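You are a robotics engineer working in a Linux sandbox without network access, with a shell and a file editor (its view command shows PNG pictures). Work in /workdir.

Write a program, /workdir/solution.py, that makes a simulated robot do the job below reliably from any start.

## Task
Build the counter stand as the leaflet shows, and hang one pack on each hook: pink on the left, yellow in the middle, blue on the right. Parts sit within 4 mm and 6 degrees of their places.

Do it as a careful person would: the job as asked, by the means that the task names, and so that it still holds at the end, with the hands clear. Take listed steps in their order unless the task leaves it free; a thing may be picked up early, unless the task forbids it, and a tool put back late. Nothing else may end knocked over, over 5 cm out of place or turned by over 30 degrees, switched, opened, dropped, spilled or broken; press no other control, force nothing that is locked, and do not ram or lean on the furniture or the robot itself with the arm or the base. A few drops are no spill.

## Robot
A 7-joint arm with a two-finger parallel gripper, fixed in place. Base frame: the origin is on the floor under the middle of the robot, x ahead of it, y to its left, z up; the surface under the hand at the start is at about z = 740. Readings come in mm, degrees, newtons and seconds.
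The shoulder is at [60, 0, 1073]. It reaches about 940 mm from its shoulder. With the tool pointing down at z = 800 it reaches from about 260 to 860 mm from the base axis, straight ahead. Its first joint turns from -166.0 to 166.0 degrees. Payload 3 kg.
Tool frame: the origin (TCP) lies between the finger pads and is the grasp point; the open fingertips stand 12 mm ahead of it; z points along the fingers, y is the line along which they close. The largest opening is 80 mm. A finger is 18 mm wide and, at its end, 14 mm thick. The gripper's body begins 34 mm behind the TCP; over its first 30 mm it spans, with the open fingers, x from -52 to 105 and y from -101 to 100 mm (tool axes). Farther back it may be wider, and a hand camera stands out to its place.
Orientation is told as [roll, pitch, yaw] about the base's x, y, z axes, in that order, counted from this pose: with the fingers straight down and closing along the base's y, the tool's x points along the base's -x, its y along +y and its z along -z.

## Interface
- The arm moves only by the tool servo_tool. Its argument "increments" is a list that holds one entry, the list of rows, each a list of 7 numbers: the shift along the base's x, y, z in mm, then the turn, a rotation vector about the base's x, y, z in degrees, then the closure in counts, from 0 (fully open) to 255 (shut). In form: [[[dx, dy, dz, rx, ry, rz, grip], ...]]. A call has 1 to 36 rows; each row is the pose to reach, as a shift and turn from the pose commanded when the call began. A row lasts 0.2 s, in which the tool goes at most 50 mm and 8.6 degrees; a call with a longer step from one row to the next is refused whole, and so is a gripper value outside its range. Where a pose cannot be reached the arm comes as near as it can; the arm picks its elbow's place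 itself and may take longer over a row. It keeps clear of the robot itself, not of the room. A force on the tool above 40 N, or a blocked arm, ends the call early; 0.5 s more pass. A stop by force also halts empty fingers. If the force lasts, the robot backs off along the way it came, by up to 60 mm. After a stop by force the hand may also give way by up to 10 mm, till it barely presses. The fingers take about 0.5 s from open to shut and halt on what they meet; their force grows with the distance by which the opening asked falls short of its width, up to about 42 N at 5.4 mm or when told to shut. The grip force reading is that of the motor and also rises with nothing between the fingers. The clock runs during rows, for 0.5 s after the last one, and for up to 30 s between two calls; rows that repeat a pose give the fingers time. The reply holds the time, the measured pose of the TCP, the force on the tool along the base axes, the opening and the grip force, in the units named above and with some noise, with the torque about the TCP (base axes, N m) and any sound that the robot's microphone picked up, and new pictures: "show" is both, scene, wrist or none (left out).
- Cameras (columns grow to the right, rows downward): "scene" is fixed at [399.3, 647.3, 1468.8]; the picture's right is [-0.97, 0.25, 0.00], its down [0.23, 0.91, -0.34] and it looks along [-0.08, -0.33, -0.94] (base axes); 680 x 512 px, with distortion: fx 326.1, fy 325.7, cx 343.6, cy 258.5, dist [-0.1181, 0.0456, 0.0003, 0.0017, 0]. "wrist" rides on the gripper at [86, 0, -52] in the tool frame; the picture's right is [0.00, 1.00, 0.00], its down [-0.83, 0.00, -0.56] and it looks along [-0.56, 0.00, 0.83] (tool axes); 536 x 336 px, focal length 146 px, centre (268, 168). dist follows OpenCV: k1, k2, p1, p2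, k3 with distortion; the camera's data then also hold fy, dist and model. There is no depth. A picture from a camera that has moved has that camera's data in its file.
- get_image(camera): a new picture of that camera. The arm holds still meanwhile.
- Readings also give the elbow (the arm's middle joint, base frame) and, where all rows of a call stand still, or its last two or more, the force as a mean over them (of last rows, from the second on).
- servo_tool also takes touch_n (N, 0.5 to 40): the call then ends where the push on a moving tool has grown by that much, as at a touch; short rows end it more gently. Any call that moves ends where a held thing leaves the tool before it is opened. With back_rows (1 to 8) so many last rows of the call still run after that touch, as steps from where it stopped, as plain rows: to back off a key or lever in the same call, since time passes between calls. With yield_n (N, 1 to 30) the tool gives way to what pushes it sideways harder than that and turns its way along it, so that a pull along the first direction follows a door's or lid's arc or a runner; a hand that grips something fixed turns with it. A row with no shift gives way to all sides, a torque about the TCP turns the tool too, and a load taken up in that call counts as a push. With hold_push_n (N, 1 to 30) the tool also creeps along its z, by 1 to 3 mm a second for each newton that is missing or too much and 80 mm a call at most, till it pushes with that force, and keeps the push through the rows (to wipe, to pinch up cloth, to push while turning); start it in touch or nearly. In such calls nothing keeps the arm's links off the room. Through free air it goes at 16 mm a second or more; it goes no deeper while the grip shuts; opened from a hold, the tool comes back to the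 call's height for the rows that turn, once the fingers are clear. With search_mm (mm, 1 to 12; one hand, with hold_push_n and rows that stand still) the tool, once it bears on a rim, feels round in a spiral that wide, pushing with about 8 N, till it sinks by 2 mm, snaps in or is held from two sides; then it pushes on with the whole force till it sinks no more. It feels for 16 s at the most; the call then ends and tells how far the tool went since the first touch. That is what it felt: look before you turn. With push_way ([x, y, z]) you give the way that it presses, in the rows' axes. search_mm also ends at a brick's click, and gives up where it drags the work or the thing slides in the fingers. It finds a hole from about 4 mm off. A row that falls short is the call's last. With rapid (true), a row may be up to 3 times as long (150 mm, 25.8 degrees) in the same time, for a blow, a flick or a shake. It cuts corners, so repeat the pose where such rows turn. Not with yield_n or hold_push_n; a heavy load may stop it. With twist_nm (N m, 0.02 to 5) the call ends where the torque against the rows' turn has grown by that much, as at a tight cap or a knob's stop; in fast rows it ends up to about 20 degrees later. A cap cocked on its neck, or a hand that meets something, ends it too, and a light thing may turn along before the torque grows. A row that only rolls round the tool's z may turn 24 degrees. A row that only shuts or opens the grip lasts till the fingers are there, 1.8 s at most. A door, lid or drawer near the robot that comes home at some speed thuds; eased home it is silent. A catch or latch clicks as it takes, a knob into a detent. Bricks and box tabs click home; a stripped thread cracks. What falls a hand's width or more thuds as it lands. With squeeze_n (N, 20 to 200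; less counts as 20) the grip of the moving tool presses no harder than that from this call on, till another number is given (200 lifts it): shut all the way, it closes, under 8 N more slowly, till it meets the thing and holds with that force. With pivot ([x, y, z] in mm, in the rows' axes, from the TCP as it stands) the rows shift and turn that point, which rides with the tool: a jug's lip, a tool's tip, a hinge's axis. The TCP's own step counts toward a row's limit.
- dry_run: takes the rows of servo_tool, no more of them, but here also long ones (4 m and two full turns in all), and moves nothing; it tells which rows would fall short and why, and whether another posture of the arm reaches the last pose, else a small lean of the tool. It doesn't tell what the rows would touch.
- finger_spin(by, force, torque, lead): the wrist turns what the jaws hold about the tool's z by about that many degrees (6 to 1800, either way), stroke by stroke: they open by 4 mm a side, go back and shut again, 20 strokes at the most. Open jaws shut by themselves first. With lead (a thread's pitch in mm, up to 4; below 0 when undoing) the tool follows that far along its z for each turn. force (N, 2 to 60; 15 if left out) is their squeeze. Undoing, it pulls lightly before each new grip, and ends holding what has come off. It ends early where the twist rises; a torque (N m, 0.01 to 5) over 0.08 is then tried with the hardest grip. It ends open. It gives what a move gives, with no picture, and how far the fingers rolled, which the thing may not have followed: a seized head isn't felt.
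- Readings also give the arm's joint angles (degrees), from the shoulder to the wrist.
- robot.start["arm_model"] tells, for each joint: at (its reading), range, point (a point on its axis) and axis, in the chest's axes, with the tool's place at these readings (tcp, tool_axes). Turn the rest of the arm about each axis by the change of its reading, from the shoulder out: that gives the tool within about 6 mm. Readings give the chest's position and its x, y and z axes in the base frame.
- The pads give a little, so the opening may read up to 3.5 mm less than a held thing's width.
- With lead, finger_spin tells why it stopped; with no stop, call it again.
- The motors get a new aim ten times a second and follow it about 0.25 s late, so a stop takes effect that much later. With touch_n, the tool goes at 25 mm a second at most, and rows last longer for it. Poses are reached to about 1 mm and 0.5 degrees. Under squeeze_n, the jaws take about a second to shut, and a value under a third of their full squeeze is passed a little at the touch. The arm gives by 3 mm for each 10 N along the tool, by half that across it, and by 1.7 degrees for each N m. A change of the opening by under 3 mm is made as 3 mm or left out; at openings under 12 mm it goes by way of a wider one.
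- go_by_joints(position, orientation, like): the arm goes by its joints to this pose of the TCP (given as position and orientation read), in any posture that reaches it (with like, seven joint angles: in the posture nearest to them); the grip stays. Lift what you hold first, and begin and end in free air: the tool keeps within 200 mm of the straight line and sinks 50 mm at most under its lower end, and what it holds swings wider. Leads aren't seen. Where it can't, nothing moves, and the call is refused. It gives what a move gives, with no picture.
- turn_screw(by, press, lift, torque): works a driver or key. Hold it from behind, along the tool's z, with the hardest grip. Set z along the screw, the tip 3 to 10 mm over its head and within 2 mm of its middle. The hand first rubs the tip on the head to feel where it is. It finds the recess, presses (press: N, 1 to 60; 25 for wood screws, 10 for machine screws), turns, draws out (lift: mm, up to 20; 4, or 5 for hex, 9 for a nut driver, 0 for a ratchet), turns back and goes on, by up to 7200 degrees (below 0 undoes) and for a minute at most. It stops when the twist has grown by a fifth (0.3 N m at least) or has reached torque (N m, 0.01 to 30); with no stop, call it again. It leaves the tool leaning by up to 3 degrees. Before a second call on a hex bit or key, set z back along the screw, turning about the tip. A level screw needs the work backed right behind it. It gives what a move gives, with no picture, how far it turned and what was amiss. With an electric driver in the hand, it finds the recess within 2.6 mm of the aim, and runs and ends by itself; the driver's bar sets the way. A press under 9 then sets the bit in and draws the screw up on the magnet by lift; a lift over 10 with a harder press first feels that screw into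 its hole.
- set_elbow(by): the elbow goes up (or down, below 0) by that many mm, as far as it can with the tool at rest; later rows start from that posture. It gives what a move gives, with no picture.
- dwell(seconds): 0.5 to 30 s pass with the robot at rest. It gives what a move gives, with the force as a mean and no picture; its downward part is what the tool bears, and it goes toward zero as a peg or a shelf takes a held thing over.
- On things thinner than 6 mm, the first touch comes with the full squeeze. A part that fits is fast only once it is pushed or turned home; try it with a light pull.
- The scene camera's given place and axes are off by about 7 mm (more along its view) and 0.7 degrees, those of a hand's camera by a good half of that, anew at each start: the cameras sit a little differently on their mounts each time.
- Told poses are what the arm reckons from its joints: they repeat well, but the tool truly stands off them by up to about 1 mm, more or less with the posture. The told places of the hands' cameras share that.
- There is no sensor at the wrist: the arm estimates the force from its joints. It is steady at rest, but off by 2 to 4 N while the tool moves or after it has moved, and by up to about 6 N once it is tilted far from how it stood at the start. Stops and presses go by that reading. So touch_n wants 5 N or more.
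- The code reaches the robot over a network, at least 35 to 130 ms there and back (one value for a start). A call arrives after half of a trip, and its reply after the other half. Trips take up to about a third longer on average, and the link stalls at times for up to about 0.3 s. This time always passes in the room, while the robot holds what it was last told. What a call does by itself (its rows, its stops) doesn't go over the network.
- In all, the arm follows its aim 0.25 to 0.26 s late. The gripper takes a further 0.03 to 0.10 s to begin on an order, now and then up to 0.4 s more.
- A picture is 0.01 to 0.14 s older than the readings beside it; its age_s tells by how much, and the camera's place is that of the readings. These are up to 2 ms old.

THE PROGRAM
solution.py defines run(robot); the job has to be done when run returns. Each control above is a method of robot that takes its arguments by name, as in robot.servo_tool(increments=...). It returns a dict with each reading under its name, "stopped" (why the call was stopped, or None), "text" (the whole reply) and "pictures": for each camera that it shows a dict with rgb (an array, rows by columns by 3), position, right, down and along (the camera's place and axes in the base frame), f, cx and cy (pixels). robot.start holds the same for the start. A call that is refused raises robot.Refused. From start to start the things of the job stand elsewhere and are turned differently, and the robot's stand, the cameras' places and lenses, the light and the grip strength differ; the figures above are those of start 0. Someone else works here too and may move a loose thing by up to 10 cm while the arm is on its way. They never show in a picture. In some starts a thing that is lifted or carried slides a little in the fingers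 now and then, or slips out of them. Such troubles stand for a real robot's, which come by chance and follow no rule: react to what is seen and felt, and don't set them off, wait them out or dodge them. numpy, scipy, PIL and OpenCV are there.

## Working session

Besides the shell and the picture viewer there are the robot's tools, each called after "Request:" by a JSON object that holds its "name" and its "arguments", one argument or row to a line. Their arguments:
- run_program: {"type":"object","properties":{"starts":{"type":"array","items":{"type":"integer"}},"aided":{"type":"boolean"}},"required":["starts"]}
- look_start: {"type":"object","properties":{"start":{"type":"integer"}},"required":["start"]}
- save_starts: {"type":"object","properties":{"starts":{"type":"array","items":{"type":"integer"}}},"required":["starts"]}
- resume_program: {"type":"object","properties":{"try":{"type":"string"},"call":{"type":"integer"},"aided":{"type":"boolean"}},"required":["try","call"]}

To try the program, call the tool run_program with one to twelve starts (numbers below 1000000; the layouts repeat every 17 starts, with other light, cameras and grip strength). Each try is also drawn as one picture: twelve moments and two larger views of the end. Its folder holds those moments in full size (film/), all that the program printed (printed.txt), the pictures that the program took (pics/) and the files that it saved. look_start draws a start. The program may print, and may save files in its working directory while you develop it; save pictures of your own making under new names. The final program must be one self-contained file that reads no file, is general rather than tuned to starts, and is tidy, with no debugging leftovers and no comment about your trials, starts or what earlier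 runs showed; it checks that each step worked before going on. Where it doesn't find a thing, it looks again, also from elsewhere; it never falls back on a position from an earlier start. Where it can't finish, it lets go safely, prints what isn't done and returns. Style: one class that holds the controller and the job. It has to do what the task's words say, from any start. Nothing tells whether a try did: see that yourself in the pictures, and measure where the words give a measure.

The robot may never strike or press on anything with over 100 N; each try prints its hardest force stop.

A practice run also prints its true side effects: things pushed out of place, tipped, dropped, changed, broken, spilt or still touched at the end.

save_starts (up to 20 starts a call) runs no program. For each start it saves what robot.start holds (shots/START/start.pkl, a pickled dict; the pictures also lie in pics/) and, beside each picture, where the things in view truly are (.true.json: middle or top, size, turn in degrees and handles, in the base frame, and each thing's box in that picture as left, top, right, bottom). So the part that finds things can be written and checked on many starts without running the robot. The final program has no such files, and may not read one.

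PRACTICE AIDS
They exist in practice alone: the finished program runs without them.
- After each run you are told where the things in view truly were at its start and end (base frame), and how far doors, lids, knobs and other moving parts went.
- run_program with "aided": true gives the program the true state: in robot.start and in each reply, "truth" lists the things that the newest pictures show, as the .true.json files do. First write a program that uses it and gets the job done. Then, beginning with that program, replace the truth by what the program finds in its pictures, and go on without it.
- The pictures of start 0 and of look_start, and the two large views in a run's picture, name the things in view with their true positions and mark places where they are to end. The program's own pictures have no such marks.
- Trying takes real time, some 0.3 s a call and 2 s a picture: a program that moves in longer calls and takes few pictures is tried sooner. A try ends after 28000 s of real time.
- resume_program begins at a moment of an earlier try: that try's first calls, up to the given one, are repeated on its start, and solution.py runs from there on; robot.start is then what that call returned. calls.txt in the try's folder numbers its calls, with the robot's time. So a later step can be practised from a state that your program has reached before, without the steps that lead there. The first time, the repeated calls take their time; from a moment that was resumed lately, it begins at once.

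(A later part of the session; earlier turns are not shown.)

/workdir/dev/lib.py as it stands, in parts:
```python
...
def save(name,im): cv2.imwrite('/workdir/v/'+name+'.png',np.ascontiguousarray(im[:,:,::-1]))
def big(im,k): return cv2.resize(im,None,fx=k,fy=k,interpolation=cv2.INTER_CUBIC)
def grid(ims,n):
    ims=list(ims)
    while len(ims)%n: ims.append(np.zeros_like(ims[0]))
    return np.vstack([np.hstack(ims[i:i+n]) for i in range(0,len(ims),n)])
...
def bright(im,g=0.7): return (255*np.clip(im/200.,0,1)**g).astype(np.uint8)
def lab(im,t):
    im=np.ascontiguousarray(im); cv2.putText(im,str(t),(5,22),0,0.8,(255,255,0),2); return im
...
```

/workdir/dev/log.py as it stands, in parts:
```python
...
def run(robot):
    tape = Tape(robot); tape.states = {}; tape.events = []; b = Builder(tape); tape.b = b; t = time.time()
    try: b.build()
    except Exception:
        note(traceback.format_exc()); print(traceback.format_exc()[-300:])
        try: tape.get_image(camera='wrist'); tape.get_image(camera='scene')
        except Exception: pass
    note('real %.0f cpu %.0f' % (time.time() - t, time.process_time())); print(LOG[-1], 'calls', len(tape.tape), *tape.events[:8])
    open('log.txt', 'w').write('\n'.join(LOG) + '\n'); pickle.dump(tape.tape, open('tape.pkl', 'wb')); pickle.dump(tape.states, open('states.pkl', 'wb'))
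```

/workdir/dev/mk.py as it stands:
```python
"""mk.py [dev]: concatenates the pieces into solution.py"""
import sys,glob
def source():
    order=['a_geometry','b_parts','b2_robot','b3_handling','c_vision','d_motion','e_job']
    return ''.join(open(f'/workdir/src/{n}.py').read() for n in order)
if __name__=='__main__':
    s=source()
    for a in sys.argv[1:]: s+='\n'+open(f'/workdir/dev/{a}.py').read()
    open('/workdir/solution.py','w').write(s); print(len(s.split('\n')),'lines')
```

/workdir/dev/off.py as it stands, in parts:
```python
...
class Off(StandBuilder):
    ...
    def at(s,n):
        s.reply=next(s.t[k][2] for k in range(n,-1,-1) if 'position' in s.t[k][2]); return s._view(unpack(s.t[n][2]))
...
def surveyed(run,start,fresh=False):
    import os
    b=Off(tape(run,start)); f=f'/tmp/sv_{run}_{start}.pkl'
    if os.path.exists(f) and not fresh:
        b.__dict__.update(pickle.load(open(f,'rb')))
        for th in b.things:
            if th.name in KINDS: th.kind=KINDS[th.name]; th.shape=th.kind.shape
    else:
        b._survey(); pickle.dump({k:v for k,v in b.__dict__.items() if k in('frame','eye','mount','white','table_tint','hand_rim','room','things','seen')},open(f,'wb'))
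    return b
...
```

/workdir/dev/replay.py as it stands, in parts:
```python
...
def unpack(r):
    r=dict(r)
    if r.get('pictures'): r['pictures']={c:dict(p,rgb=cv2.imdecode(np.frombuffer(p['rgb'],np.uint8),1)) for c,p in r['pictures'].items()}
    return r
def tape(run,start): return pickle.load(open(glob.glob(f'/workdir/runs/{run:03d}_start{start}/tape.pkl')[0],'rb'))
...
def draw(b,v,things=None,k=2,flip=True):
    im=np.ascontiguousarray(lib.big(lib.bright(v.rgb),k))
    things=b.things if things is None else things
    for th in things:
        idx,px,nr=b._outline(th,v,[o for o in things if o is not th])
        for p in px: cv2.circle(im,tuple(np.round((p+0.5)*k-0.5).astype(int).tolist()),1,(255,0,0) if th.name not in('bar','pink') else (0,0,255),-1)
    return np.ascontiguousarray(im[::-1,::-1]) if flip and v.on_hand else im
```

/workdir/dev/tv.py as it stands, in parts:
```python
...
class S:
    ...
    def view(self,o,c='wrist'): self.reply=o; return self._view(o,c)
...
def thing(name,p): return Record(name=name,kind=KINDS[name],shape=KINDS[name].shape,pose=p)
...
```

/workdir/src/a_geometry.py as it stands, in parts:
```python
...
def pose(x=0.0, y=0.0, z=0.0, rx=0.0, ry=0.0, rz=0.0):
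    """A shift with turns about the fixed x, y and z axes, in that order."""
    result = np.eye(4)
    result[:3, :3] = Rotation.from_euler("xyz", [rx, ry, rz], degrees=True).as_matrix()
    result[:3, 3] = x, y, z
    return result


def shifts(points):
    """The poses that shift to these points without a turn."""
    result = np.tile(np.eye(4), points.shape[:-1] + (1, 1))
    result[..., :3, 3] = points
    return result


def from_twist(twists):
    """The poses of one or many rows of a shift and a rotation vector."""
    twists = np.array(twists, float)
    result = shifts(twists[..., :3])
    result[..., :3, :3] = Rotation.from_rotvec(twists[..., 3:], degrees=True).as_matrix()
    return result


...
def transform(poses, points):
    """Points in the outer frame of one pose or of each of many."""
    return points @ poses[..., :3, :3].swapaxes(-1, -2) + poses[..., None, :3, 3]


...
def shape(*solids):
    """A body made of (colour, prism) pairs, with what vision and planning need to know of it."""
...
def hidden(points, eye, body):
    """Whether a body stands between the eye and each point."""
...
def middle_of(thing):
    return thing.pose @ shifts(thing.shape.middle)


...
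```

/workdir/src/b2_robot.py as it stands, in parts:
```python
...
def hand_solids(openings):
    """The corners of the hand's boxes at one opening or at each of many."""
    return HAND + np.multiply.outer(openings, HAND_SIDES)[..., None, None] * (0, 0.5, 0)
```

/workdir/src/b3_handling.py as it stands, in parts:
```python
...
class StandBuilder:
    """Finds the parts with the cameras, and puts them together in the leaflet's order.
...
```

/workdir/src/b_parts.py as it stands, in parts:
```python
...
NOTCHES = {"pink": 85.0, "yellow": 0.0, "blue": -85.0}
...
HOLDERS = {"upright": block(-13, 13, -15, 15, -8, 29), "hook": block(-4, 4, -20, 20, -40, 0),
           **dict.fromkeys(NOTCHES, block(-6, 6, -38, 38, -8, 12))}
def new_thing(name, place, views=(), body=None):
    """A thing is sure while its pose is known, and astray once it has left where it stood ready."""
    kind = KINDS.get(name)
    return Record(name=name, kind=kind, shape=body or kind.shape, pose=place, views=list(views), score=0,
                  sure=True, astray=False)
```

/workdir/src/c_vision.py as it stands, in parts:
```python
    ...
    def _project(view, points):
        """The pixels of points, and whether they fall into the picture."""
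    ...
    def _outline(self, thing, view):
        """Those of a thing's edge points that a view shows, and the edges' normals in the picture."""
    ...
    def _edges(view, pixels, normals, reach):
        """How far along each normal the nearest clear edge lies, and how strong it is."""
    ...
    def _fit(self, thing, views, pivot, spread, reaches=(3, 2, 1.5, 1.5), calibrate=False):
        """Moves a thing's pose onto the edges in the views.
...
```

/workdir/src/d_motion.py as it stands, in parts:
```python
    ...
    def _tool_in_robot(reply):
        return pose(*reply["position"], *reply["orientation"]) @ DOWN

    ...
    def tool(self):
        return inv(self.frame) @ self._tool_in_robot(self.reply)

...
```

```bash
cd /workdir; sed -n 340,424p runs/014_start1/log.txt | cut -c1-210
```

```text
PUT hook [-15.5   0.6 244.7   0.    0.    0. ]
  #241 524s move [-18.    0.1 299.4  -0.2  35.6 -90.3] F [0.5, -3.3, -1.5] op 15.2 q3 4 q4 121 q6 68
  #242 photo
    gauge hook 0.90 slide [0.8 0.1 0.1] [-0.   0.2 -0. ] | truth-est [0.1 0.5 0.4] tilt 0 
    fit bar 0.74 [-15.4   0.7 229.2   0.   -0.6  -0. ] moved [-0.2  0.1  0.1  0.1  0.1 -0. ] | truth-est [-0.   0.1 -0.1] tilt 1
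  #243 526s feel [-18.1   0.3 300.9  -0.3  35.6 -90.3] F [0.7, -2.9, -1.8] op 15.2 q3 4 q4 121 q6 69
  #244 528s feel [-16.5  -0.2 271.1   0.5  35.7 -89.8] F [1.9, -1.0, 2.3] op 15.2 q3 4 q4 123 q6 65
  #245 529s feel [-16.2  -0.8 270.1  -0.3  35.6 -90.2] F [1.0, -1.5, 0.9] op 15.2 q3 4 q4 122 q6 66
  #246 531s feel [-15.3  -0.  258.4   0.1  35.6 -90. ] F [0.8, -2.3, 7.9] op 15.2 q3 4 q4 123 q6 64
  #247 532s move [-15.3  -0.  258.5   0.1  35.6 -90. ] F [0.5, -2.4, 0.6] op 31.2 q3 4 q4 123 q6 64
  #248 535s feel [-15.7 -29.8 297.8   0.1  35.6 -90. ] F [-0.5, -1.1, -1.2] op 31.2 q3 3 q4 119 q6 70
  #249 photo
    fit hook 0.86 [-15.7   1.1 245.7   0.1  -2.8  -0.2] moved [-0.1  0.4  0.9  0.1 -2.8 -0.2] | truth-est [-0.  -0.4  0.3] tilt 4
TAKE blue [-130.9 -320.4    7.6    0.    -0.     0.1] tool [-130.9 -341.4  100.1    0.     0.   -89.9] w 2.2 roll 0 cost 15.8  
  #250 542s move [-130.9 -341.   151.5    0.1   -0.   -89.7] F [-0.3, -1.5, 1.1] op 18.0 q3 -8 q4 128 q6 37
  #251 photo
    fit blue 0.92 [-131.  -320.4    7.6    0.    -0.1 -180. ] moved [-0.1 -0.  -0.  -0.   0.1 -0.1] | truth-est [0.4 0.8 0.3] tilt 0
  #252 543s feel [-130.8 -341.3  140.     0.1   -0.   -90.2] F [-1.2, -0.8, 0.8] op 18.0 q3 -8 q4 129 q6 35
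  #253 547s feel [-130.6 -342.   100.1   -0.4   -0.   -90.3] F [-1.6, -1.1, 2.8] op 18.0 q3 -7 q4 128 q6 31
  #254 549s move [-130.7 -341.9  100.1   -0.4   -0.1  -90.3] F [-1.4, -1.0, 2.9] op 1.6 q3 -7 q4 128 q6 31
  #255 552s feel [-130.5 -341.3  152.5   -0.3   -0.1  -90.3] F [-0.2, -0.7, -1.3] op 1.6 q3 -8 q4 128 q6 37
SETDOWN blue [ -3.3 103.2 305.5 -92.9  89.3  -2.8]
  #256 559s move [-165.4  -19.   379.3   54.1    0.5   71.8] F [1.2, -3.8, -0.2] op 1.6 q3 -8 q4 107 q6 121
  #257 565s move [ -24.7  195.2  345.9   89.6    0.6 -180. ] F [-3.6, -3.8, 4.7] op 1.6 q3 17 q4 91 q6 128
  #258 photo
    gauge blue 0.90 slide [-0.4  0.1  0.4] [ 0.1 -1.5 -0.1] | truth-est [ 0.2 -0.8 -0.5] tilt 89 
  #259 567s feel [ -24.8  196.6  344.7   90.3    0.6 -178.5] F [-4.1, -3.7, 3.6] op 1.6 q3 17 q4 92 q6 128
  #260 569s feel [ -24.8  195.6  311.9   90.     1.  -178.5] F [-3.1, -2.3, 4.4] op 1.6 q3 17 q4 92 q6 126
  #261 572s feel [ -24.8  195.6  302.    90.5    0.9 -178.5] F [-2.9, -1.6, 9.0] op 2.0 q3 17 q4 92 q6 126
  #262 574s move [ -24.6  195.8  302.6   90.9    1.1 -178.5] F [-2.3, -1.8, 3.6] op 18.0 q3 17 q4 92 q6 127
  #263 577s feel [ -25.9  247.7  299.1   90.3    0.4 -178.5] F [-1.6, -4.3, 3.1] op 18.0 q3 17 q4 82 q6 131
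DOUBT blue [  -3.4  102.7  303.1 -118.2   89.1  -28. ]
LOCATE blue from call 264
  #264 586s move [-120.6   93.7  320.9   17.5  -15.7   55.6] F [1.5, -1.8, 0.9] op 18.0 q3 -0 q4 138 q6 65
  #265 588s move [-97.9  95.7 275.1  -0.1 -19.8  29.7] F [-0.3, -0.8, 0.3] op 18.0 q3 12 q4 153 q6 28
  #266 photo
  #267 590s move [-111.9  147.8  274.7   -0.2  -20.     0.2] F [-0.5, -0.9, 0.2] op 18.0 q3 34 q4 153 q6 26
  #268 591s set_elbow [-111.3  148.4  274.9   -0.2  -20.     0.3] F [-2.4, -1.9, 0.6] op 18.0 q3 16 q4 154 q6 26 out of reach, approached as far as the arm can: row 1
  #269 photo
  #270 594s move [-57.7 241.9 275.1  -0.1 -20.1 -60. ] F [-0.5, -0.4, 0.1] op 18.0 q3 41 q4 123 q6 57
  #271 photo
    search blue 3 0.13 [-152, -23, 204, -27, 39, 98]  0.01 [-104, 427, 255, 91, -41, 17] 
  #272 597s move [-194.2  355.2  274.5    0.1  -20.   -30.2] F [-0.4, -0.9, 0.5] op 18.0 q3 50 q4 136 q6 47
  #273 598s set_elbow [-194.2  355.3  274.5    0.1  -20.   -30.2] F [-0.2, -1.1, 0.8] op 18.0 q3 50 q4 136 q6 47 out of reach, approached as far as the arm can: row 1
  #274 photo
  #275 602s move [-120.9  288.2  298.5    0.3   -0.1   29.9] F [-1.9, -1.3, 0.6] op 18.0 q3 26 q4 128 q6 56
  #276 photo
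  #277 607s move [ -17.7  347.1  298.4    0.3  -17.6 -169.4] F [-1.5, -2.5, 0.5] op 18.0 q3 30 q4 84 q6 87
  #278 609s move [  -5.8  354.7  274.6    0.1  -19.9 -150.1] F [0.4, -0.9, 0.2] op 18.0 q3 32 q4 76 q6 92
  #279 610s set_elbow [  -5.3  353.5  274.8    0.1  -19.9 -150.2] F [-1.6, -0.6, -0.1] op 18.0 q3 20 q4 76 q6 91 out of reach, approached as far as the arm can: row 1
  #280 photo
    search blue 3 0.70 [1, 105, 306, 117, -89, 156] | truth-est [-2.  -3.1 -0.4] tilt 90 0.60 [-30, 104, 328, -91, 42, -15] 
  #281 617s move [  1.5 143.8 414.   -0.  -20.1 120.1] F [0.0, -2.0, 0.1] op 18.0 q3 12 q4 100 q6 83
  #282 photo
  #283 619s move [ -6.3 144.1 414.1  -0.1 -20.2  59.8] F [0.1, -0.4, -1.1] op 18.0 q3 14 q4 119 q6 57
  #284 photo
  #285 622s move [ -9.2 150.6 413.6  -0.1 -20.1   0. ] F [-0.2, -1.4, -0.1] op 18.0 q3 23 q4 124 q6 47
  #286 photo
  #287 626s move [ -0.8 120.1 410.9   0.2   0.3 -90.1] F [0.0, -0.9, 2.3] op 18.0 q3 27 q4 107 q6 73
  #288 photo
    search blue 4 0.95 [-4, 102, 305, 79, -89, -170] | truth-est [-0.5 -0.3  0.2] tilt 90 0.50 [19, 168, 230, 19, -2, -115] 
FOUND blue 0.95 [  -4.2  102.   305.    78.5  -89.2 -169.9]
TAKE blue [ -4.2 102.  305.  -78.5  89.2  10.1] tool [ -2.  191.5 306.4  -2.   67.8  86.7] w 64.0 roll 0 cost 9.7  astray
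  #289 634s move [-165.1  226.6  410.3   -6.7   60.4   62.9] F [-0.9, -2.1, 2.3] op 79.6 q3 30 q4 96 q6 128
  #290 637s move [ -1.2 239.8 326.3  -2.   67.7  86.7] F [-3.2, -1.5, 3.9] op 79.6 q3 27 q4 79 q6 121
  #291 638s set_elbow [ -1.3 239.8 326.2  -2.   67.7  86.8] F [-2.5, 0.0, 3.7] op 79.6 q3 10 q4 80 q6 116 out of reach, approached as far as the arm can: row 1
  #292 photo
    fit blue 0.87 [ -4.2 102.  305.2 -88.5  89.3   0. ] moved [-0.  -0.   0.2 -0.1  0.  -0. ] | truth-est [-0.5 -0.3  0.1] tilt 90
  #293 639s feel [ -0.8 228.  321.5  -2.1  67.7  86.7] F [-4.4, -1.4, 2.5] op 79.6 q3 10 q4 82 q6 114
  #294 643s feel [ -2.5 191.2 306.3  -1.4  68.1  87.3] F [-3.2, -1.1, 3.5] op 79.6 q3 9 q4 90 q6 110
  #295 644s move [ -2.2 192.1 306.3  -1.3  68.1  87.3] F [-3.0, -0.6, 3.1] op 62.0 q3 9 q4 90 q6 110
  #296 647s feel [ -2.3 191.4 358.   -1.3  68.1  87.3] F [-2.5, -1.3, 0.8] op 62.0 q3 10 q4 88 q6 113
PUT blue [-48.4 -84.8 145.1   0.    0.    0. ]
  #297 654s move [-91.8 -84.7 267.3   0.3 -21.4  -0.4] F [-0.7, -0.9, 1.3] op 62.0 q3 -16 q4 154 q6 21
  #298 photo
    gauge blue 0.88 slide [-4.1 -0.1  2.2] [ 0.3  2.9 -0.1] | truth-est [-2.4  0.   0.2] tilt 1 SLID
    fit hook 0.82 [-15.3 -84.8 245.5   0.1  -3.7  -0.2] moved [-0.   0.1 -0.1  0.  -0.2 -0.1] | truth-est [-1.  -0.1  0.9] tilt 4
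  #299 656s feel [-95.5 -83.7 267.5  -0.  -25.    0.2] F [-0.8, -2.0, -0.5] op 62.0 q3 -17 q4 157 q6 16
  #300 658s feel [-94.  -85.4 240.2   0.4 -24.6  -0.4] F [-1.8, -0.8, 0.4] op 62.0 q3 -19 q4 157 q6 12
  #301 661s feel [-54.4 -84.3 240.7   0.5 -25.2  -0.4] F [-2.4, -2.2, 0.3] op 62.0 q3 -21 q4 151 q6 11
  #302 662s feel [-54.2 -84.5 236.    0.3 -24.6   0. ] F [-0.3, -2.2, 1.7] op 62.0 q3 -21 q4 150 q6 12
  #303 663s move [-54.2 -84.5 235.7   0.3 -24.6   0. ] F [-0.4, -1.7, 2.2] op 80.0 q3 -21 q4 150 q6 12
  #304 666s feel [-75.7 -85.2 283.2   0.3 -24.6   0. ] F [0.3, -1.0, -0.9] op 80.0 q3 -17 q4 152 q6 19
  #305 photo
    fit blue 0.89 [-50.5 -84.6 143.4  -0.   -0.8   0. ] moved [-2.2  0.  -1.5 -0.  -0.8  0. ] | truth-est [-0.4 -0.2  0.5] tilt 1
```

```bash
cd /workdir/dev; sed -i 's/b._outline(th,v,\[o for o in things if o is not th\])/b._outline(th,v)/' replay.py; cat fake.py; cat stray.py
```

```text
"""kinematic stand-in for the robot, vision stubbed"""
import sys,time,pickle,os; sys.path.insert(0,'/workdir/dev')
from lib import survey,SURV
from mk import source
exec(source())
np.set_printoptions(precision=1,suppress=True,linewidth=170)
def show(T): return np.r_[T[:3,3],Rotation.from_matrix(T[:3,:3]).as_euler('xyz',degrees=True)]
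class Fake:
    Refused=KeyError
    def __init__(s,i):
        s.d=survey(i); s.start=s.d['L'][0]; s.r=dict(s.start); s.rows=0; s.calls=0; s.pics=0; s.elb=0; s.maxq3=0
    def _set(s,q,T):
        b=s.b; P=b._chain(q[None])[1][0,3]; R=b.frame@T@DOWN
        s.r=dict(s.r); s.r.update({'joint angles':q.tolist(),'position':R[:3,3].tolist(),'orientation':Rotation.from_matrix(R[:3,:3]).as_euler('xyz',degrees=True).tolist(),'elbow':transform(b.frame,P[None])[0].tolist(),'stopped':None})
        return s.r
    def servo_tool(s,increments,**k):
        b=s.b; rows=np.array(increments[0]); s.rows+=len(rows)+2.5; s.calls+=1
        st=np.diff(np.vstack([np.zeros(7),rows]),axis=0); assert len(rows)<=36 and norm(st[:,:3],axis=1).max()<50,st
        T=inv(b.frame)@moved(b._tool_in_robot(s.r),rows[:,:6]); path=interpolate([b.tool,*T],15,4)
        q,_,f=b._follow(path[None],np.array([s.r['joint angles']]))
        if f.min()<-3: b.log.append('FAULT%s'%q[0,f[0].argmin()].round())
        o=80*(1-rows[-1,6]/255)
        s.maxq3=max(s.maxq3,abs(q[0,:,2]).max())
        if b.held: o=b.held_width
        elif o==0: o=s.width
        s.r['opening']=o
        return s._set(q[0,-1],T[-1])
    def set_elbow(s,by):
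        s.elb+=1; s.calls+=1; s.rows+=7; return s._set(s.b._posture(s.b.tool[None])[0],s.b.tool)
def truth(i):
    th=[]
    def add(n,p):
        th.append(new_thing(n,p))
        if n in HOLDERS: th.append(new_thing('holder',p,body=HOLDERS[n]))
    add('base',np.eye(4))
    for y in (-250,-330): add('upright',pose(65,y,8))
    for k in range(6): add('hook',pose(-10.5,-225-40*k,39.5,ry=-2))
    for x,cs in ((-189,('blue','pink','yellow')),(-131,('yellow','blue','pink'))):
        for k,c in enumerate(cs): add(c,pose(x,-240-80*k,8))
    for n,p in pickle.load(open('/workdir/dev/loose.pkl','rb'))[i]: add(n,p)
    return th
class B(StandBuilder):
    verbose=False
    def _survey(s):
        d=s.robot.d; s.frame=pose(*d['O'],rz=d['yaw']); s.things=truth(s.i); s.log=[]; s._view(s.robot.start)
        bare=np.zeros(s.room.shape,np.uint8); bare[2:-8,6:-6]=1
        for P in [transform(t.pose,t.shape.corners) for t in s.things]+[box(-234,86,225,405,0,8),box(-200,-120,-440,-200,0,8),box(-30,90,-450,-200,0,8)]:
            cv2.fillConvexPoly(bare,cv2.convexHull(((P[:,:2]-TABLE[:,0])//10)[:,::-1].astype(np.int32)),0)
        s.room=10*cv2.distanceTransform(bare,cv2.DIST_L2,3)
        s._look_from(OVERVIEW[1:2])
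    def _photo(s): s.robot.pics+=1
    def _measure(s,*a,**k): return True
    def _match(s,*a): return 1
    def _gauge(s,v): pass
    def _locate(s,t):
        n=len(s._look_at(middle_of(t)[:3,3],150+t.shape.size.max()/6,4)); t.sure=t.astray=True; s.log.append('L%d'%n)
    def _set_down(s,stop):
        t=s.held; s.log.append('->%s'%show(stop)[[0,1,2]].round().astype(int).tolist()); super()._set_down(stop); t.pose=stop
    def _attempt(s,step):
        ok=super()._attempt(step)
        if not ok: s.log.append('[%s]'%s.mishap)
        return ok
    def _take(s,o):
        name=o.thing.name; s.robot.width=o.grasp.width
        T=o.thing.pose@pose(rz=o.flip)@o.grasp.pose
        s.log.append('%s:%.0f'%(name[:2],o.cost)+('(t%.0f%s%s)'%(np.degrees(np.arccos(-T[2,2].clip(-1,1))),'r%d'%o.roll if o.roll else '','s' if o.grasp.sink else '') if o.thing.astray or o.roll or o.grasp.cost>6 else ''))
        super()._take(o)
    def _plan(s,goal):
        c=super()._plan(goal)
        if c is None: s.log.append('NOWAY%s%s'%(show(s.tool@DOWN).round(),show(goal@DOWN).round()) if s.verbose else 'NOWAY'); return c
        g=s._clearance([interpolate([s.tool,*c],8,3)],s.reply['joint angles'],max(s.opening,s.reply['opening']),CLUTTER,load=s.held)[0]
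        if g.min()<min(g[0],g[-1],8)-1.5: s.log.append('!%.0f'%g.min())
        return c
def make(i):
    r=Fake(i); b=B(r); r.b=b; b.i=i; return b
if __name__=='__main__':
    for i in [int(a) for a in sys.argv[1:]] or SURV:
        b=make(i); r=b.robot; b.verbose=len(sys.argv)==2; t=time.time(); b.build()
        print(i,' '.join(b.log),'| rows %.0fs calls %d pics %d elbow %d q3 %.0f cpu %.0f'%(r.rows*.2,r.calls,r.pics,r.elb,r.maxq3,time.time()-t))
from fake import *
rng=np.random.default_rng(int(sys.argv[1]))
REG={'upright':((-150,150),(-250,150)),'strip':((-200,0),(0,250)),'bar':((-200,50),(0,250)),'hook':((-200,50),(-250,100)),'header':((-220,60),(0,300)),'pink':((-250,-60),(-220,100))}
for name in sys.argv[3:]:
  for trial in range(int(sys.argv[2])):
    i=int(rng.choice([0,1,3,4,7,10])); b=make(i); b._survey()
    idx=rng.choice([k for k,p in enumerate(b.places) if p.name==name])
    for p in b.places[:idx]:
        t=b._loose(p.name)[0]; t.pose=b._goal(p); p.thing=t
    t=b._loose(name)[0]
    while True:
        Q=QUARTER_TURNS[rng.integers(24)]; ext=np.ptp(transform(Q,t.shape.corners),axis=0)
        if ext[2]>{'hook':40,'upright':30,'bar':21}.get(name,15): continue
        P=pose(*[rng.uniform(*r) for r in REG[name]],rz=rng.uniform(0,360))@Q@shifts(-t.shape.middle)
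        for lev in (0,12.7):
            t.pose=pose(z=lev-transform(P,t.shape.corners)[:,2].min())@P
            pts=transform(t.pose,t.shape.points)
            hit=any(((np.abs(transform(inv(o.pose),pts)[:,None]-o.shape.centres)-o.shape.halves).max(2)<0).any() or ((np.abs(transform(inv(t.pose)@o.pose,o.shape.points)[:,None]-t.shape.centres)-t.shape.halves).max(2)<0).any() for o in b.things if o is not t)
            m=middle_of(t)[:3,3]; onbase=-109<m[0]<39 and abs(m[1])<164
            if not hit and onbase==(lev>0): break
        else: continue
        break
    t.astray=True; t0=time.time(); up=int(np.abs(t.pose[2,:3]).argmax()); desc='%s#%d L%d %s up %s%s'%(name,idx,i,m.round().astype(int).tolist(),'-+'[int(t.pose[2,up]>0)],'xyz'[up])
    for _ in range(4):
        b._attempt(b._advance)
        if b.places[idx].thing: break
    print('OK ' if b.places[idx].thing is t else 'BAD',desc,' '.join(b.log)[:150],'%.0fs'%(time.time()-t0),flush=True)
```

```bash
cd /workdir/dev; ./py <<'E'
from off import *
from lib import *
t=tape(14,1)
ims=[]
for n in (60,142,173,353,95,77):
    im=unpack(t[n][2])['pictures']['wrist']['rgb'][::-1,::-1]
    ims.append(lab(big(bright(im[:,268-75:268+75]),2.2),n))
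save('g1',grid(ims,6))
E
```

```text
(no output)
```

View /workdir/v/g1.png

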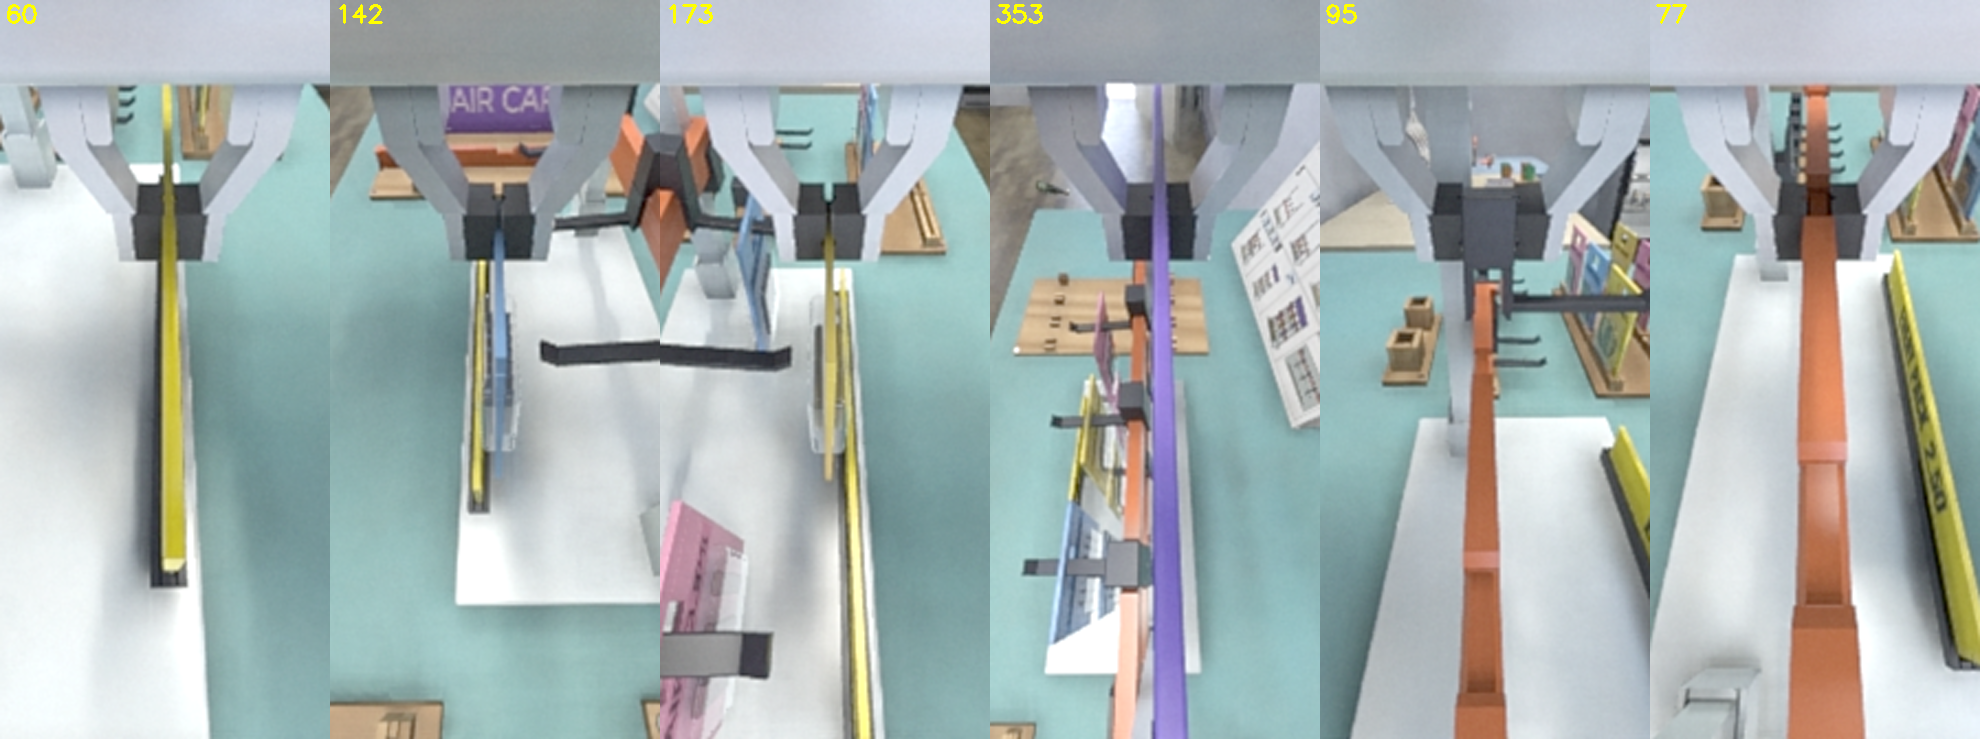

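```bash
cd /workdir/dev; cat > slides.py <<'E'
"""real movements of held parts in the tool frame, from aided tapes"""
from replay import *
def scan(run,start):
    t=tape(run,start); last=None; out=[]; ref=None
    for n,(name,k,r) in enumerate(t):
        if 'position' in r: last=r
        tr=r.get('truth')
        if 'left the tool' in str(r.get('stopped')): out.append('#%d SLIP'%n)
        if name=='servo_tool' and k['increments'][0][-1][6]<250: ref=None
        if not tr or last['opening']<0.8 or name=='start' or (name=='servo_tool' and k['increments'][0][-1][6]<250): continue
        if name=='get_image' and ref is None: continue
        T=StandBuilder._tool_in_robot(last)
        if ref is None:
            c=[(abs(transform(inv(T),np.array([x['centre']]))[0,1])*8+norm(x['centre']-T[:3,3])*0.3,x) for x in tr if 'centre' in x]
            x=min(c,key=lambda e:e[0])[1]; p=transform(inv(T),np.array([x['centre']]))[0]
            if abs(p[1])>25 or norm(p)>150: ref=('none',None,None); continue
            ref=(x['name'],p,x.get('tilt')); continue
        for x in tr:
            if x['name']==ref[0]:
                p=transform(inv(T),np.array([x['centre']]))[0]
                if 2.5<norm(p-ref[1])<60: out.append('#%d %s op%.0f d(tool)%s d(world)%s tilt %s>%s F%.0f'%(n,x['name'][:14],last['opening'],p-ref[1],T[:3,:3]@(p-ref[1]),ref[2],x.get('tilt'),norm(last['ft_force']))); ref=(ref[0],p,x.get('tilt'))
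    return out
if __name__=='__main__':
    for d in sorted(sum((glob.glob('/workdir/runs/%03d_start*'%int(a)) for a in sys.argv[1:]),[])):
        run,start=int(d.split('/')[-1][:3]),int(d.split('start')[-1])
        try: o=scan(run,start)
        except FileNotFoundError: continue
        print(run,start,*o[:8],sep='\n   ' if o else ' ')
E
./py <<'E'
from replay import *
for run,s in ((13,7),(14,7)):
    t=tape(run,s); print([ (n,len(c[2].get('truth',[]))) for n,c in enumerate(t[20:40],20)])
print(t[33][2].get('truth',[None])[0])
E
python3 slides.py 13 14
```

```text
[(20, 16), (21, 16), (22, 16), (23, 16), (24, 16), (25, 16), (26, 16), (27, 16), (28, 16), (29, 16), (30, 16), (31, 16), (32, 16), (33, 16), (34, 16), (35, 16), (36, 16), (37, 16), (38, 16), (39, 16)]
[(20, 16), (21, 16), (22, 16), (23, 16), (24, 16), (25, 16), (26, 16), (27, 16), (28, 16), (29, 16), (30, 16), (31, 16), (32, 16), (33, 16), (34, 16), (35, 16), (36, 16), (37, 16), (38, 16), (39, 16)]
{'name': 'stand upright', 'centre': [455.0, 512.0, 955.0], 'size': [20.0, 29.0, 285.0], 'yaw': -45.0, 'tilt': 0, 'foot_top_z': [813.0, 1098.0]}
13
   1
   #26 SLIP
13 10
13 11
13 12
13
   13
   #42 SLIP
13 14
13 2
13
   3
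   #228 stand upright op15 d(tool)[-30.2  -1.1  42.5] d(world)[  0.3   0.3 -52.1] tilt 1>1 F2
13
   5
   #160 SLIP
13
   6
   #43 SLIP
13
   7
   #39 stand upright op20 d(tool)[ 5.2 -0.2 11.6] d(world)[  0.3  -0.1 -12.7] tilt 0>0 F5
   #62 stand upright op20 d(tool)[ 1.6 -0.3 -2. ] d(world)[-1.4 -1.8  1.1] tilt 0>1 F3
13
   8
   #104 SLIP
14
   1
   #240 stand upright op15 d(tool)[-30.5  -2.4  42.3] d(world)[ -0.1  -0.4 -52.2] tilt 1>1 F3
   #256 hair pin pack op2 d(tool)[-2.2 -0.   1.7] d(world)[-2.2  1.3 -1.1] tilt 0>54 F4
14
   13
   #67 stand upright op20 d(tool)[ 1.5 -0.3  2. ] d(world)[-0.1 -0.5 -2.5] tilt 0>0 F5
   #334 SLIP
   #386 SLIP
   #712 hair clip pack op2 d(tool)[-1.9 -0.2  2.6] d(world)[ 1.2 -1.5 -2.6] tilt 0>4 F1
14
   14
   #598 stand upright op15 d(tool)[-30.7  -2.1  42.4] d(world)[ -0.1   0.1 -52.4] tilt 1>1 F2
   #619 hair pin pack op2 d(tool)[ 0.3 -3.7  0.6] d(world)[ 0.2 -0.6  3.7] tilt 0>95 F10
   #688 hair band pack op2 d(tool)[0.2 2.8 0.3] d(world)[-1.8 -2.1 -0.3] tilt 0>11 F6
   #691 hair band pack op2 d(tool)[ 0.2 -2.5 -0.8] d(world)[1.8 1.7 0.9] tilt 11>12 F1
14
   5
   #79 notched bar op7 d(tool)[-0.2  0.8  2.4] d(world)[ 0.7  0.4 -2.4] tilt 1>0 F2
   #211 hair clip pack op2 d(tool)[-1.1  3.2  0.4] d(world)[1.1 0.1 3.2] tilt 0>95 F4
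   #609 hair pin pack op62 d(tool)[-3.8 -0.2  1.7] d(world)[ 3.1  2.9 -0.2] tilt 90>4 F3
14
   6
   #462 hair band pack op2 d(tool)[-1.3  0.7  5.2] d(world)[4.6 2.8 0.7] tilt 0>90 F3
   #466 hair band pack op2 d(tool)[-0.6  2.5 -0.2] d(world)[ 0.4 -0.5  2.5] tilt 90>93 F7
   #553 hair pin pack op2 d(tool)[0.2 2.9 1. ] d(world)[ 0.6 -0.7  2.9] tilt 0>93 F6
   #622 SLIP
   #862 hair clip pack op2 d(tool)[-2.5 -0.4  3.8] d(world)[ 1.5 -2.  -3.8] tilt 1>3 F1
   #1292 notched bar op15 d(tool)[-22.8 -19.3  41.7] d(world)[ -1.4  -0.6 -51.3] tilt 1>1 F2
   #1293 notched bar op15 d(tool)[30.9 18.8 -9.7] d(world)[  8.6 -35.2   9.7] tilt 1>1 F4
   #1295 notched bar op15 d(tool)[-12.5  -0.2  -0.1] d(world)[-8.5  8.9 -1.9] tilt 1>1 F3
14
   7
   #139 hair pin pack op1 d(tool)[1.5 0.4 5.5] d(world)[ 0.7 -1.3 -5.5] tilt 0>2 F3
   #171 hair pin pack op1 d(tool)[ 0.1  2.6 -1.3] d(world)[-2.  -1.7  1.3] tilt 2>16 F5
   #172 hair pin pack op1 d(tool)[ 0.5 -2.8  0.1] d(world)[2.3 1.6 0.1] tilt 16>15 F4
   #239 hair clip pack op1 d(tool)[ 0.1 -0.2  7. ] d(world)[-0.2 -0.1 -7. ] tilt 0>1 F1
   #390 stand upright op15 d(tool)[-30.4  -0.9  42.7] d(world)[  0.4   0.8 -52.4] tilt 1>1 F3
14
   8
   #139 SLIP
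   #482 notched bar op8 d(tool)[ 0.7  2.9 -0.2] d(world)[-1.6 -2.6  0.1] tilt 8>9 F4
   #801 notched bar op8 d(tool)[-3.2 -1.2 13.2] d(world)[  0.1   2.2 -13.5] tilt 23>12 F9
   #802 notched bar op8 d(tool)[-4.1  1.9  9.8] d(world)[ 4.2 -1.4 -9.9] tilt 12>22 F2
   #806 notched bar op8 d(tool)[ 0.7 -2.9 -0. ] d(world)[-2.5 -1.5  0.1] tilt 22>16 F5
   #969 hair band pack op62 d(tool)[15.8  0.8 -7.8] d(world)[  2.7 -13.  -11.6] tilt 3>31 F5
   #971 hair band pack op62 d(tool)[ 7.1  0.1 -6.4] d(world)[ 1.9 -7.4 -5.6] tilt 31>28 F4
```

```bash
cd /workdir/dev; cat > gd.py <<'E'
"""data set of first gauges: (builder, view, thing, nominal grip, true slide)"""
from off import *
def nums(s): return [float(x) for x in re.findall(r'-?\d+\.?\d*',s)]
def restore(b,st):
    for k in ('frame','eye','mount','white','table_tint','hand_rim','opening','grip','held_width'): setattr(b,k,st[k])
    b.room=st['room'].astype(float); b.things=[]; b.snags=list(st['snags'])
    for name,P,sure,astray,holder in st['things']:
        th=new_thing(name,P.copy(),body=HOLDERS[holder] if holder else None); th.sure,th.astray=sure,astray; b.things.append(th)
    for p,i in zip(b.places,st['placed']): p.thing=None if i is None else b.things[i]
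    b.held=None if st['held'] is None else b.things[st['held']]
def samples(run,start):
    d='/workdir/runs/%03d_start%d/'%(run,start); t=tape(run,start); S=pickle.load(open(d+'states.pkl','rb')); L=open(d+'log.txt').read().split('\n')
    n=0; cur=None
    for i,l in enumerate(L):
        m=re.match(r'  #(\d+)',l)
        if m: n=int(m.group(1))
        if l.startswith('TAKE'): cur=dict(name=l.split()[1],fit=None,close=None,key=max(k for k in S if isinstance(k,int) and k<=n+1) if n>30 else min(k for k in S if isinstance(k,int)),astray='astray' in l)
        elif cur and l.startswith('    fit') and cur['fit'] is None: cur['fit']=pose(*nums(l[l.index('['):l.index(']')]))
        elif cur and m and cur['close'] is None and t[n][0]=='servo_tool' and t[n][1]['increments'][0][-1][6]==255: cur['close']=n
        elif cur and l.startswith('MISHAP'): cur=None
        elif cur and l.startswith('    gauge'):
            b=Off(t); restore(b,S[cur['key']]); b.reply=t[cur['close']][2]; T=b.tool
            G=inv(T)@cur['fit']; yaxis=G[:3,:3].T[:,1]; k=np.abs(yaxis).argmax(); a=G[:3,k]*np.sign(yaxis[k])
            G=from_twist(np.r_[0,0,0,np.degrees(np.cross(a,(0,1,0)))])@G
            th=min((x for x in b.things if x.name==cur['name']),key=lambda x:norm(middle_of(x)[:3,3]-(cur['fit']@shifts(x.shape.middle))[:3,3]))
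            c0=np.zeros(3) if k==0 or cur['name']!='x' else 0
            G[1,3]-=transform(G,np.array([[0,0,th.shape.middle[2]]]))[0,1]
            slide=None; tr0=t[cur['close']][2].get('truth')
            if tr0 and cur['name'] not in('strip','header'):
                c=(b.frame@cur['fit']@shifts(th.shape.middle))[:3,3]; p0=min((x['centre'] for x in tr0),key=lambda p:norm(p-c)); R0=b._tool_in_robot(b.reply)
            v=b.at(n); b.held=th; b.grip=G; th.pose=b.tool@G
            if tr0 and cur['name'] not in('strip','header'):
                e=transform(b._tool_in_robot(b.reply)@inv(R0),np.array([p0]))[0]; p1=min((x['centre'] for x in t[n][2]['truth']),key=lambda p:norm(p-e)); slide=e[2]-p1[2]
            if not cur['astray']: yield b,v,th,slide,n
            cur=None
if __name__=='__main__':
    out=[]
    for a in sys.argv[1:]:
        run,start=map(int,a.split(':'))
        for b,v,th,slide,n in samples(run,start):
            out.append(dict(id='%d:%d#%d'%(run,start,n),name=th.name,slide=slide,view=v,tool=b.tool,grip=b.grip,white=b.white,table_tint=b.table_tint))
    pickle.dump(out,open('/tmp/gd.pkl','wb')); print(len(out)); print([(o['id'],o['name'],round(o['slide'],1)) for o in out if o['slide'] is not None and abs(o['slide'])>1.8])
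E
python3 gd.py 14:1 14:5 14:6 14:7 14:8 14:13 14:14; ls ../runs/013_start7
```

```text
116
[('14:5#80', 'bar', np.float64(2.4)), ('14:7#141', 'blue', np.float64(5.4)), ('14:7#241', 'pink', np.float64(6.1)), ('14:13#65', 'upright', np.float64(2.1)), ('14:13#714', 'pink', np.float64(3.0))]
calls.txt
film
film.png
log.txt
pics
printed.txt
solution.py
tape.pkl
```

```bash
cd /workdir/dev; ./py <<'E'
from off import *
from lib import *
D=pickle.load(open('/tmp/gd.pkl','rb')); b=Off(tape(14,1))
P=[d for d in D if d['name'] in NOTCHES]; print(len(P))
sel=[d for d in P if d['slide']>2]+P[1::7][:7]
ims=[]
for d in sel:
    v=d['view']; th=new_thing(d['name'],d['tool']@d['grip']); b.things=[th]
    k=5; im=np.ascontiguousarray(big(bright(v.rgb),k))
    idx,px,nr=b._outline(th,v)
    for p,n in zip(px,nr):
        if abs(n[1])>0.7: cv2.circle(im,tuple(np.round((p+0.5)*k-0.5).astype(int).tolist()),2,(255,0,0),-1)
    im=im[::-1,::-1][70*k:250*k,(268-19)*k:(268+19)*k]
    ims.append(lab(im,'%.1f'%d['slide']))
save('g1',grid(ims,10))
E
```

```text
36
```

View /workdir/v/g1.png

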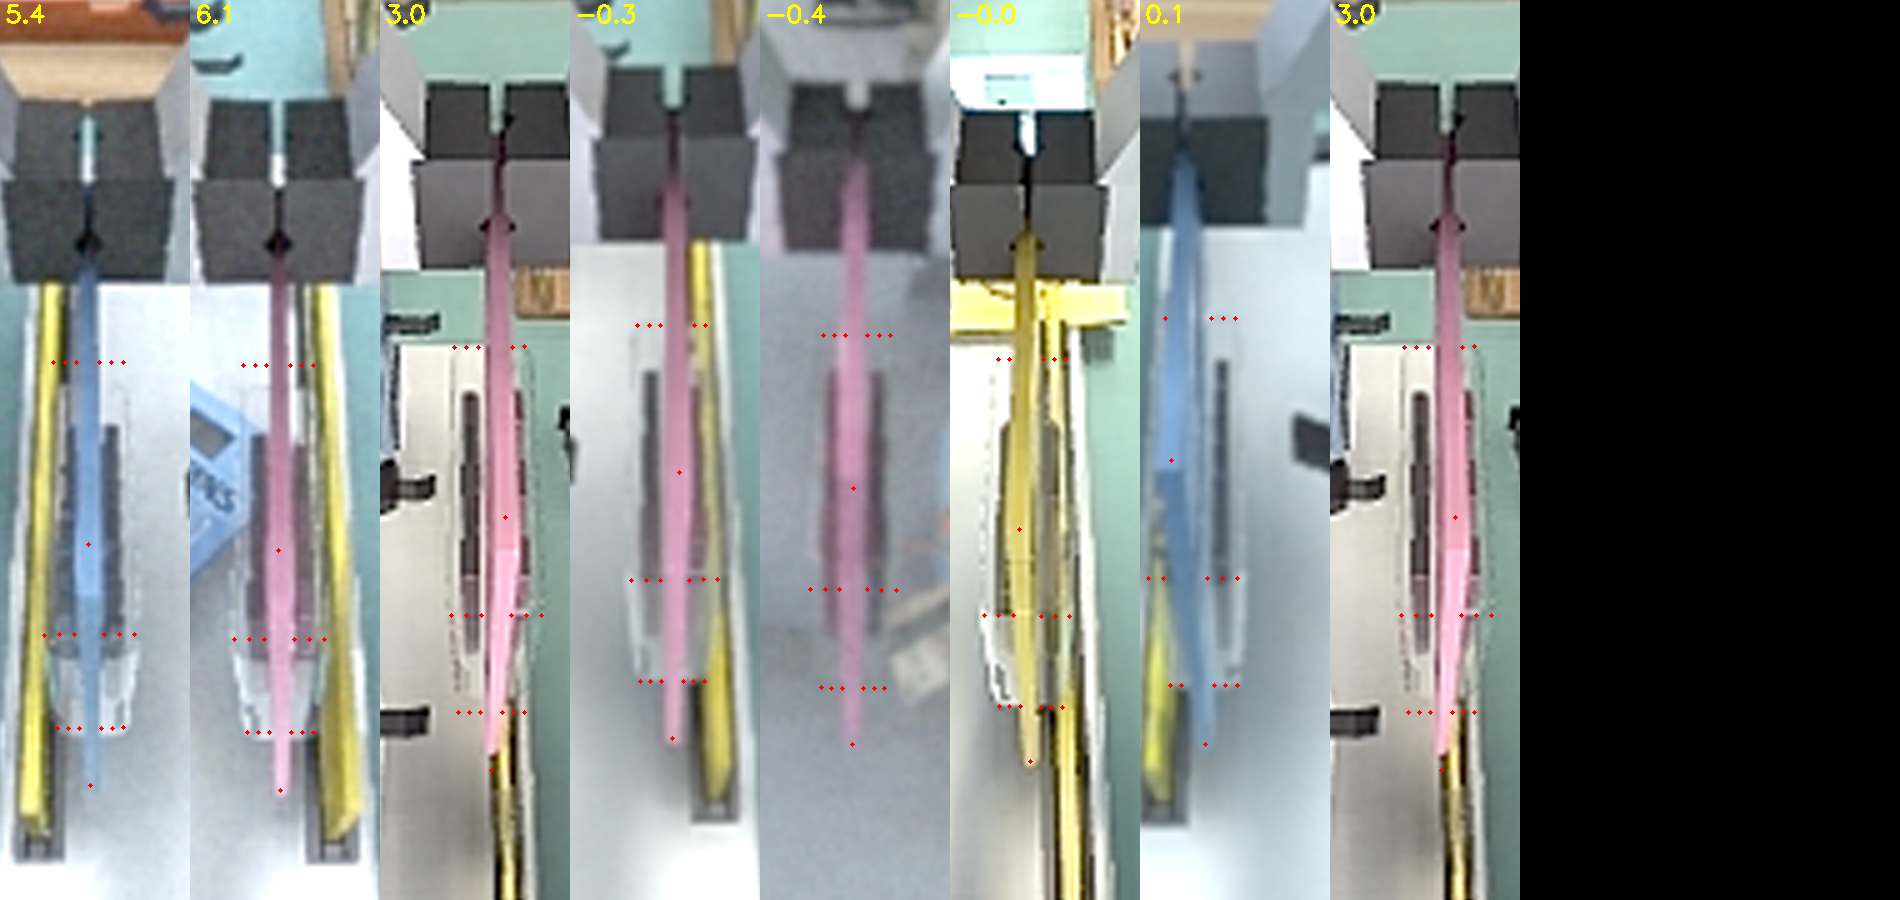

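```bash
cd /workdir/dev; cat > ge.py <<'E'
from off import *
from lib import *
D=pickle.load(open('/tmp/gd.pkl','rb'))
class G(Off):
    def _outline(self, thing, view):
        points = transform(thing.pose, thing.shape.points)
        pixels, seen = self._project(view, points)
        ahead = self._project(view, points + 0.5 * thing.shape.ways @ thing.pose[:3, :3].T)[0] - pixels
        index = np.flatnonzero(seen & (norm(ahead, axis=1) > 0.08))
        for body in (thing, self.hand):
            index = index[~hidden(points[index], view.pose[:3, 3], body)]
        normals = ahead[index, ::-1] * (-1, 1) / norm(ahead[index], axis=1, keepdims=True)
        return index, pixels[index], normals
b=G(tape(14,1))
W={'upright':20,'strip':3,'bar':8,'hook':15.1,'header':3}
def setup(d):
    b.white,b.table_tint=d['white'],d['table_tint']; th=new_thing(d['name'],d['tool']@d['grip']); b.things=[th]
    b.hand=Record(pose=d['tool'],shape=shape(*[('clear',s) for s in hand_solids(W.get(d['name'],2.2)+0.2)[:7]])); return th,d['view']
def curve(d,ds,settle=True):
    th,v=setup(d); P=th.pose; out=[]
    if settle:
        b._fit(th,[v],d['tool'],(0.01,0.5,0.01,0.5,0.01,0.5),(3,2,1.5)); P=th.pose
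    for s in ds:
        th.pose=pose(z=-s)@P
        idx,px,nr=b._outline(th,v)
        flow=((b._project(v,transform(pose(z=-1)@th.pose,th.shape.points[idx]))[0]-px)*nr).sum(1)
        off,st=b._edges(v,px,nr,2.5)
        out.append((idx,flow,off,st))
    return out
if __name__=='__main__':
    ds=np.arange(-8,16.1,0.5); C=[curve(d,ds) for d in D]; pickle.dump((ds,C),open('/tmp/gc.pkl','wb'))
E
python3 ge.py; ./py <<'E'
from ge import *
ds,C=pickle.load(open('/tmp/gc.pkl','rb'))
def score(c,p,sig,cap):
    idx,flow,off,st=c; w=np.minimum(np.abs(flow),1.5)**p
    return (w*np.minimum(st/cap,1)**.5*np.exp(-(off/sig)**2)).sum()/w.sum()
for p,sig,cap in ((1,.8,40),(2,.8,40),(2,1.3,40),(2,1.3,100)):
    print('p',p,sig,cap)
    for kind in ('upright','bar','hook','strip','header','pack'):
        E=[]
        for d,c in zip(D,C):
            if d['name']==kind or kind=='pack' and d['name'] in NOTCHES:
                s=np.array([score(x,p,sig,cap) for x in c]); E.append(ds[s.argmax()]-(d['slide'] or 0))
        print('  ',kind,' '.join('%.0f'%e for e in E))
E
```

```text
p 1 0.8 40
   upright -1 0 -2 -1 -1 -1 1 1 -1 0 -1 -1 -1 1
   bar -1 -0 -0 -2 0 -0 -0 0 0 -1 1 -0 0 -0
   hook -0 -1 -0 -1 -1 0 -1 -1 -0 -0 -2 1 -0 -1 -1 -1 0 -1 0 -1 1 0 1 0 -0 -0 -0 -0 -1 1 -1 -0 -1 0 -1 -1 -1 -1 -1 -0
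   strip -4 -4 -7 2 -0 -0
   header -1 -2 -3 -2 0 -2
   pack -1 -1 0 -1 11 0 3 -1 3 -2 12 1 1 -3 -1 -0 0 1 0 0 0 2 1 1 -2 -1 -1 1 -1 -4 1 2 -3 0 -0 -1
p 2 0.8 40
   upright -1 0 -1 -1 -1 -1 1 1 -1 0 -1 -1 -1 1
   bar -1 -0 -0 -0 0 -0 -0 0 0 -1 1 -0 0 -0
   hook -0 -1 -0 -1 -1 0 -1 -1 -1 -0 -2 1 -0 -1 -1 -1 0 -1 0 -1 1 0 1 0 -0 -0 -0 -0 -1 1 -1 -0 -1 0 -1 -1 -1 -1 -1 0
   strip -4 -4 -8 2 0 -2
   header -2 -2 -4 -4 0 -2
   pack -1 12 1 -1 11 0 3 -1 3 -2 12 1 1 -3 -1 1 0 1 0 0 0 2 1 1 -0 -1 -1 1 -1 3 -1 3 -3 0 -1 -1
p 2 1.3 40
   upright -1 0 -1 -1 -1 -1 1 1 -1 0 -0 -0 -1 1
   bar -1 -0 -0 -0 0 -0 -0 0 0 -1 1 -0 0 -0
   hook -0 -1 -0 -1 -1 0 -1 -1 -0 -1 -2 1 -0 -1 -1 -1 0 -1 0 -1 1 0 1 0 -0 -0 -0 -1 -1 1 -1 -0 -1 0 -1 -1 -1 -1 -1 0
   strip -4 -4 -8 2 0 -0
   header -2 -2 -3 -4 0 -2
   pack -1 0 0 -1 11 0 3 -1 3 -2 2 1 1 0 1 1 0 1 0 0 0 2 1 1 -0 -1 -1 1 -1 -3 -1 3 -3 0 -1 -1
p 2 1.3 100
   upright -1 0 -1 -1 -1 -1 1 1 -1 0 -0 -0 -1 1
   bar -1 -0 -0 -0 0 -0 -0 0 0 -1 1 -0 0 -0
   hook -0 -1 -0 -1 -1 0 -1 -1 -0 -1 -2 1 -0 -1 -1 -1 0 -1 0 -1 1 0 1 0 -0 -0 -0 -1 -1 1 -1 -0 -1 0 -1 -1 -1 -1 -1 0
   strip -4 -4 -8 2 0 -3
   header -2 -2 -4 -4 0 -2
   pack -1 1 0 -1 11 0 3 -1 3 -2 2 1 1 0 1 1 0 1 0 0 0 2 1 1 -0 -1 -1 1 -1 -4 -1 3 -1 0 -1 -1
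```

```bash
cd /workdir/dev; ./py <<'E'
from ge import *
ims=[]
for d in D:
    if d['name'] not in NOTCHES: continue
    th,v=setup(d)
    ends=transform(th.pose,np.array([(0,32,91.),(0,-32,91)])); far=ends[norm(ends-v.pose[:3,3],axis=1).argmax()]
    ss=np.arange(-8,14,.1)+d['slide']; ys=np.arange(-4,4,.16)
    P=far+ss[:,None,None]*np.array([0,0,-1.])+ys[None,:,None]*th.pose[:3,0]
    px=b._project(v,P)[0].astype(np.float32)
    im=np.ascontiguousarray(bright(cv2.remap(v.rgb,px,None,cv2.INTER_CUBIC)))
    im[80,:12]=(255,0,0); im[80,-12:]=(255,0,0); im[:,-1]=0
    ims.append(big(im,2))
save('g1',grid(ims,18))
E
```

```text
(no output)
```

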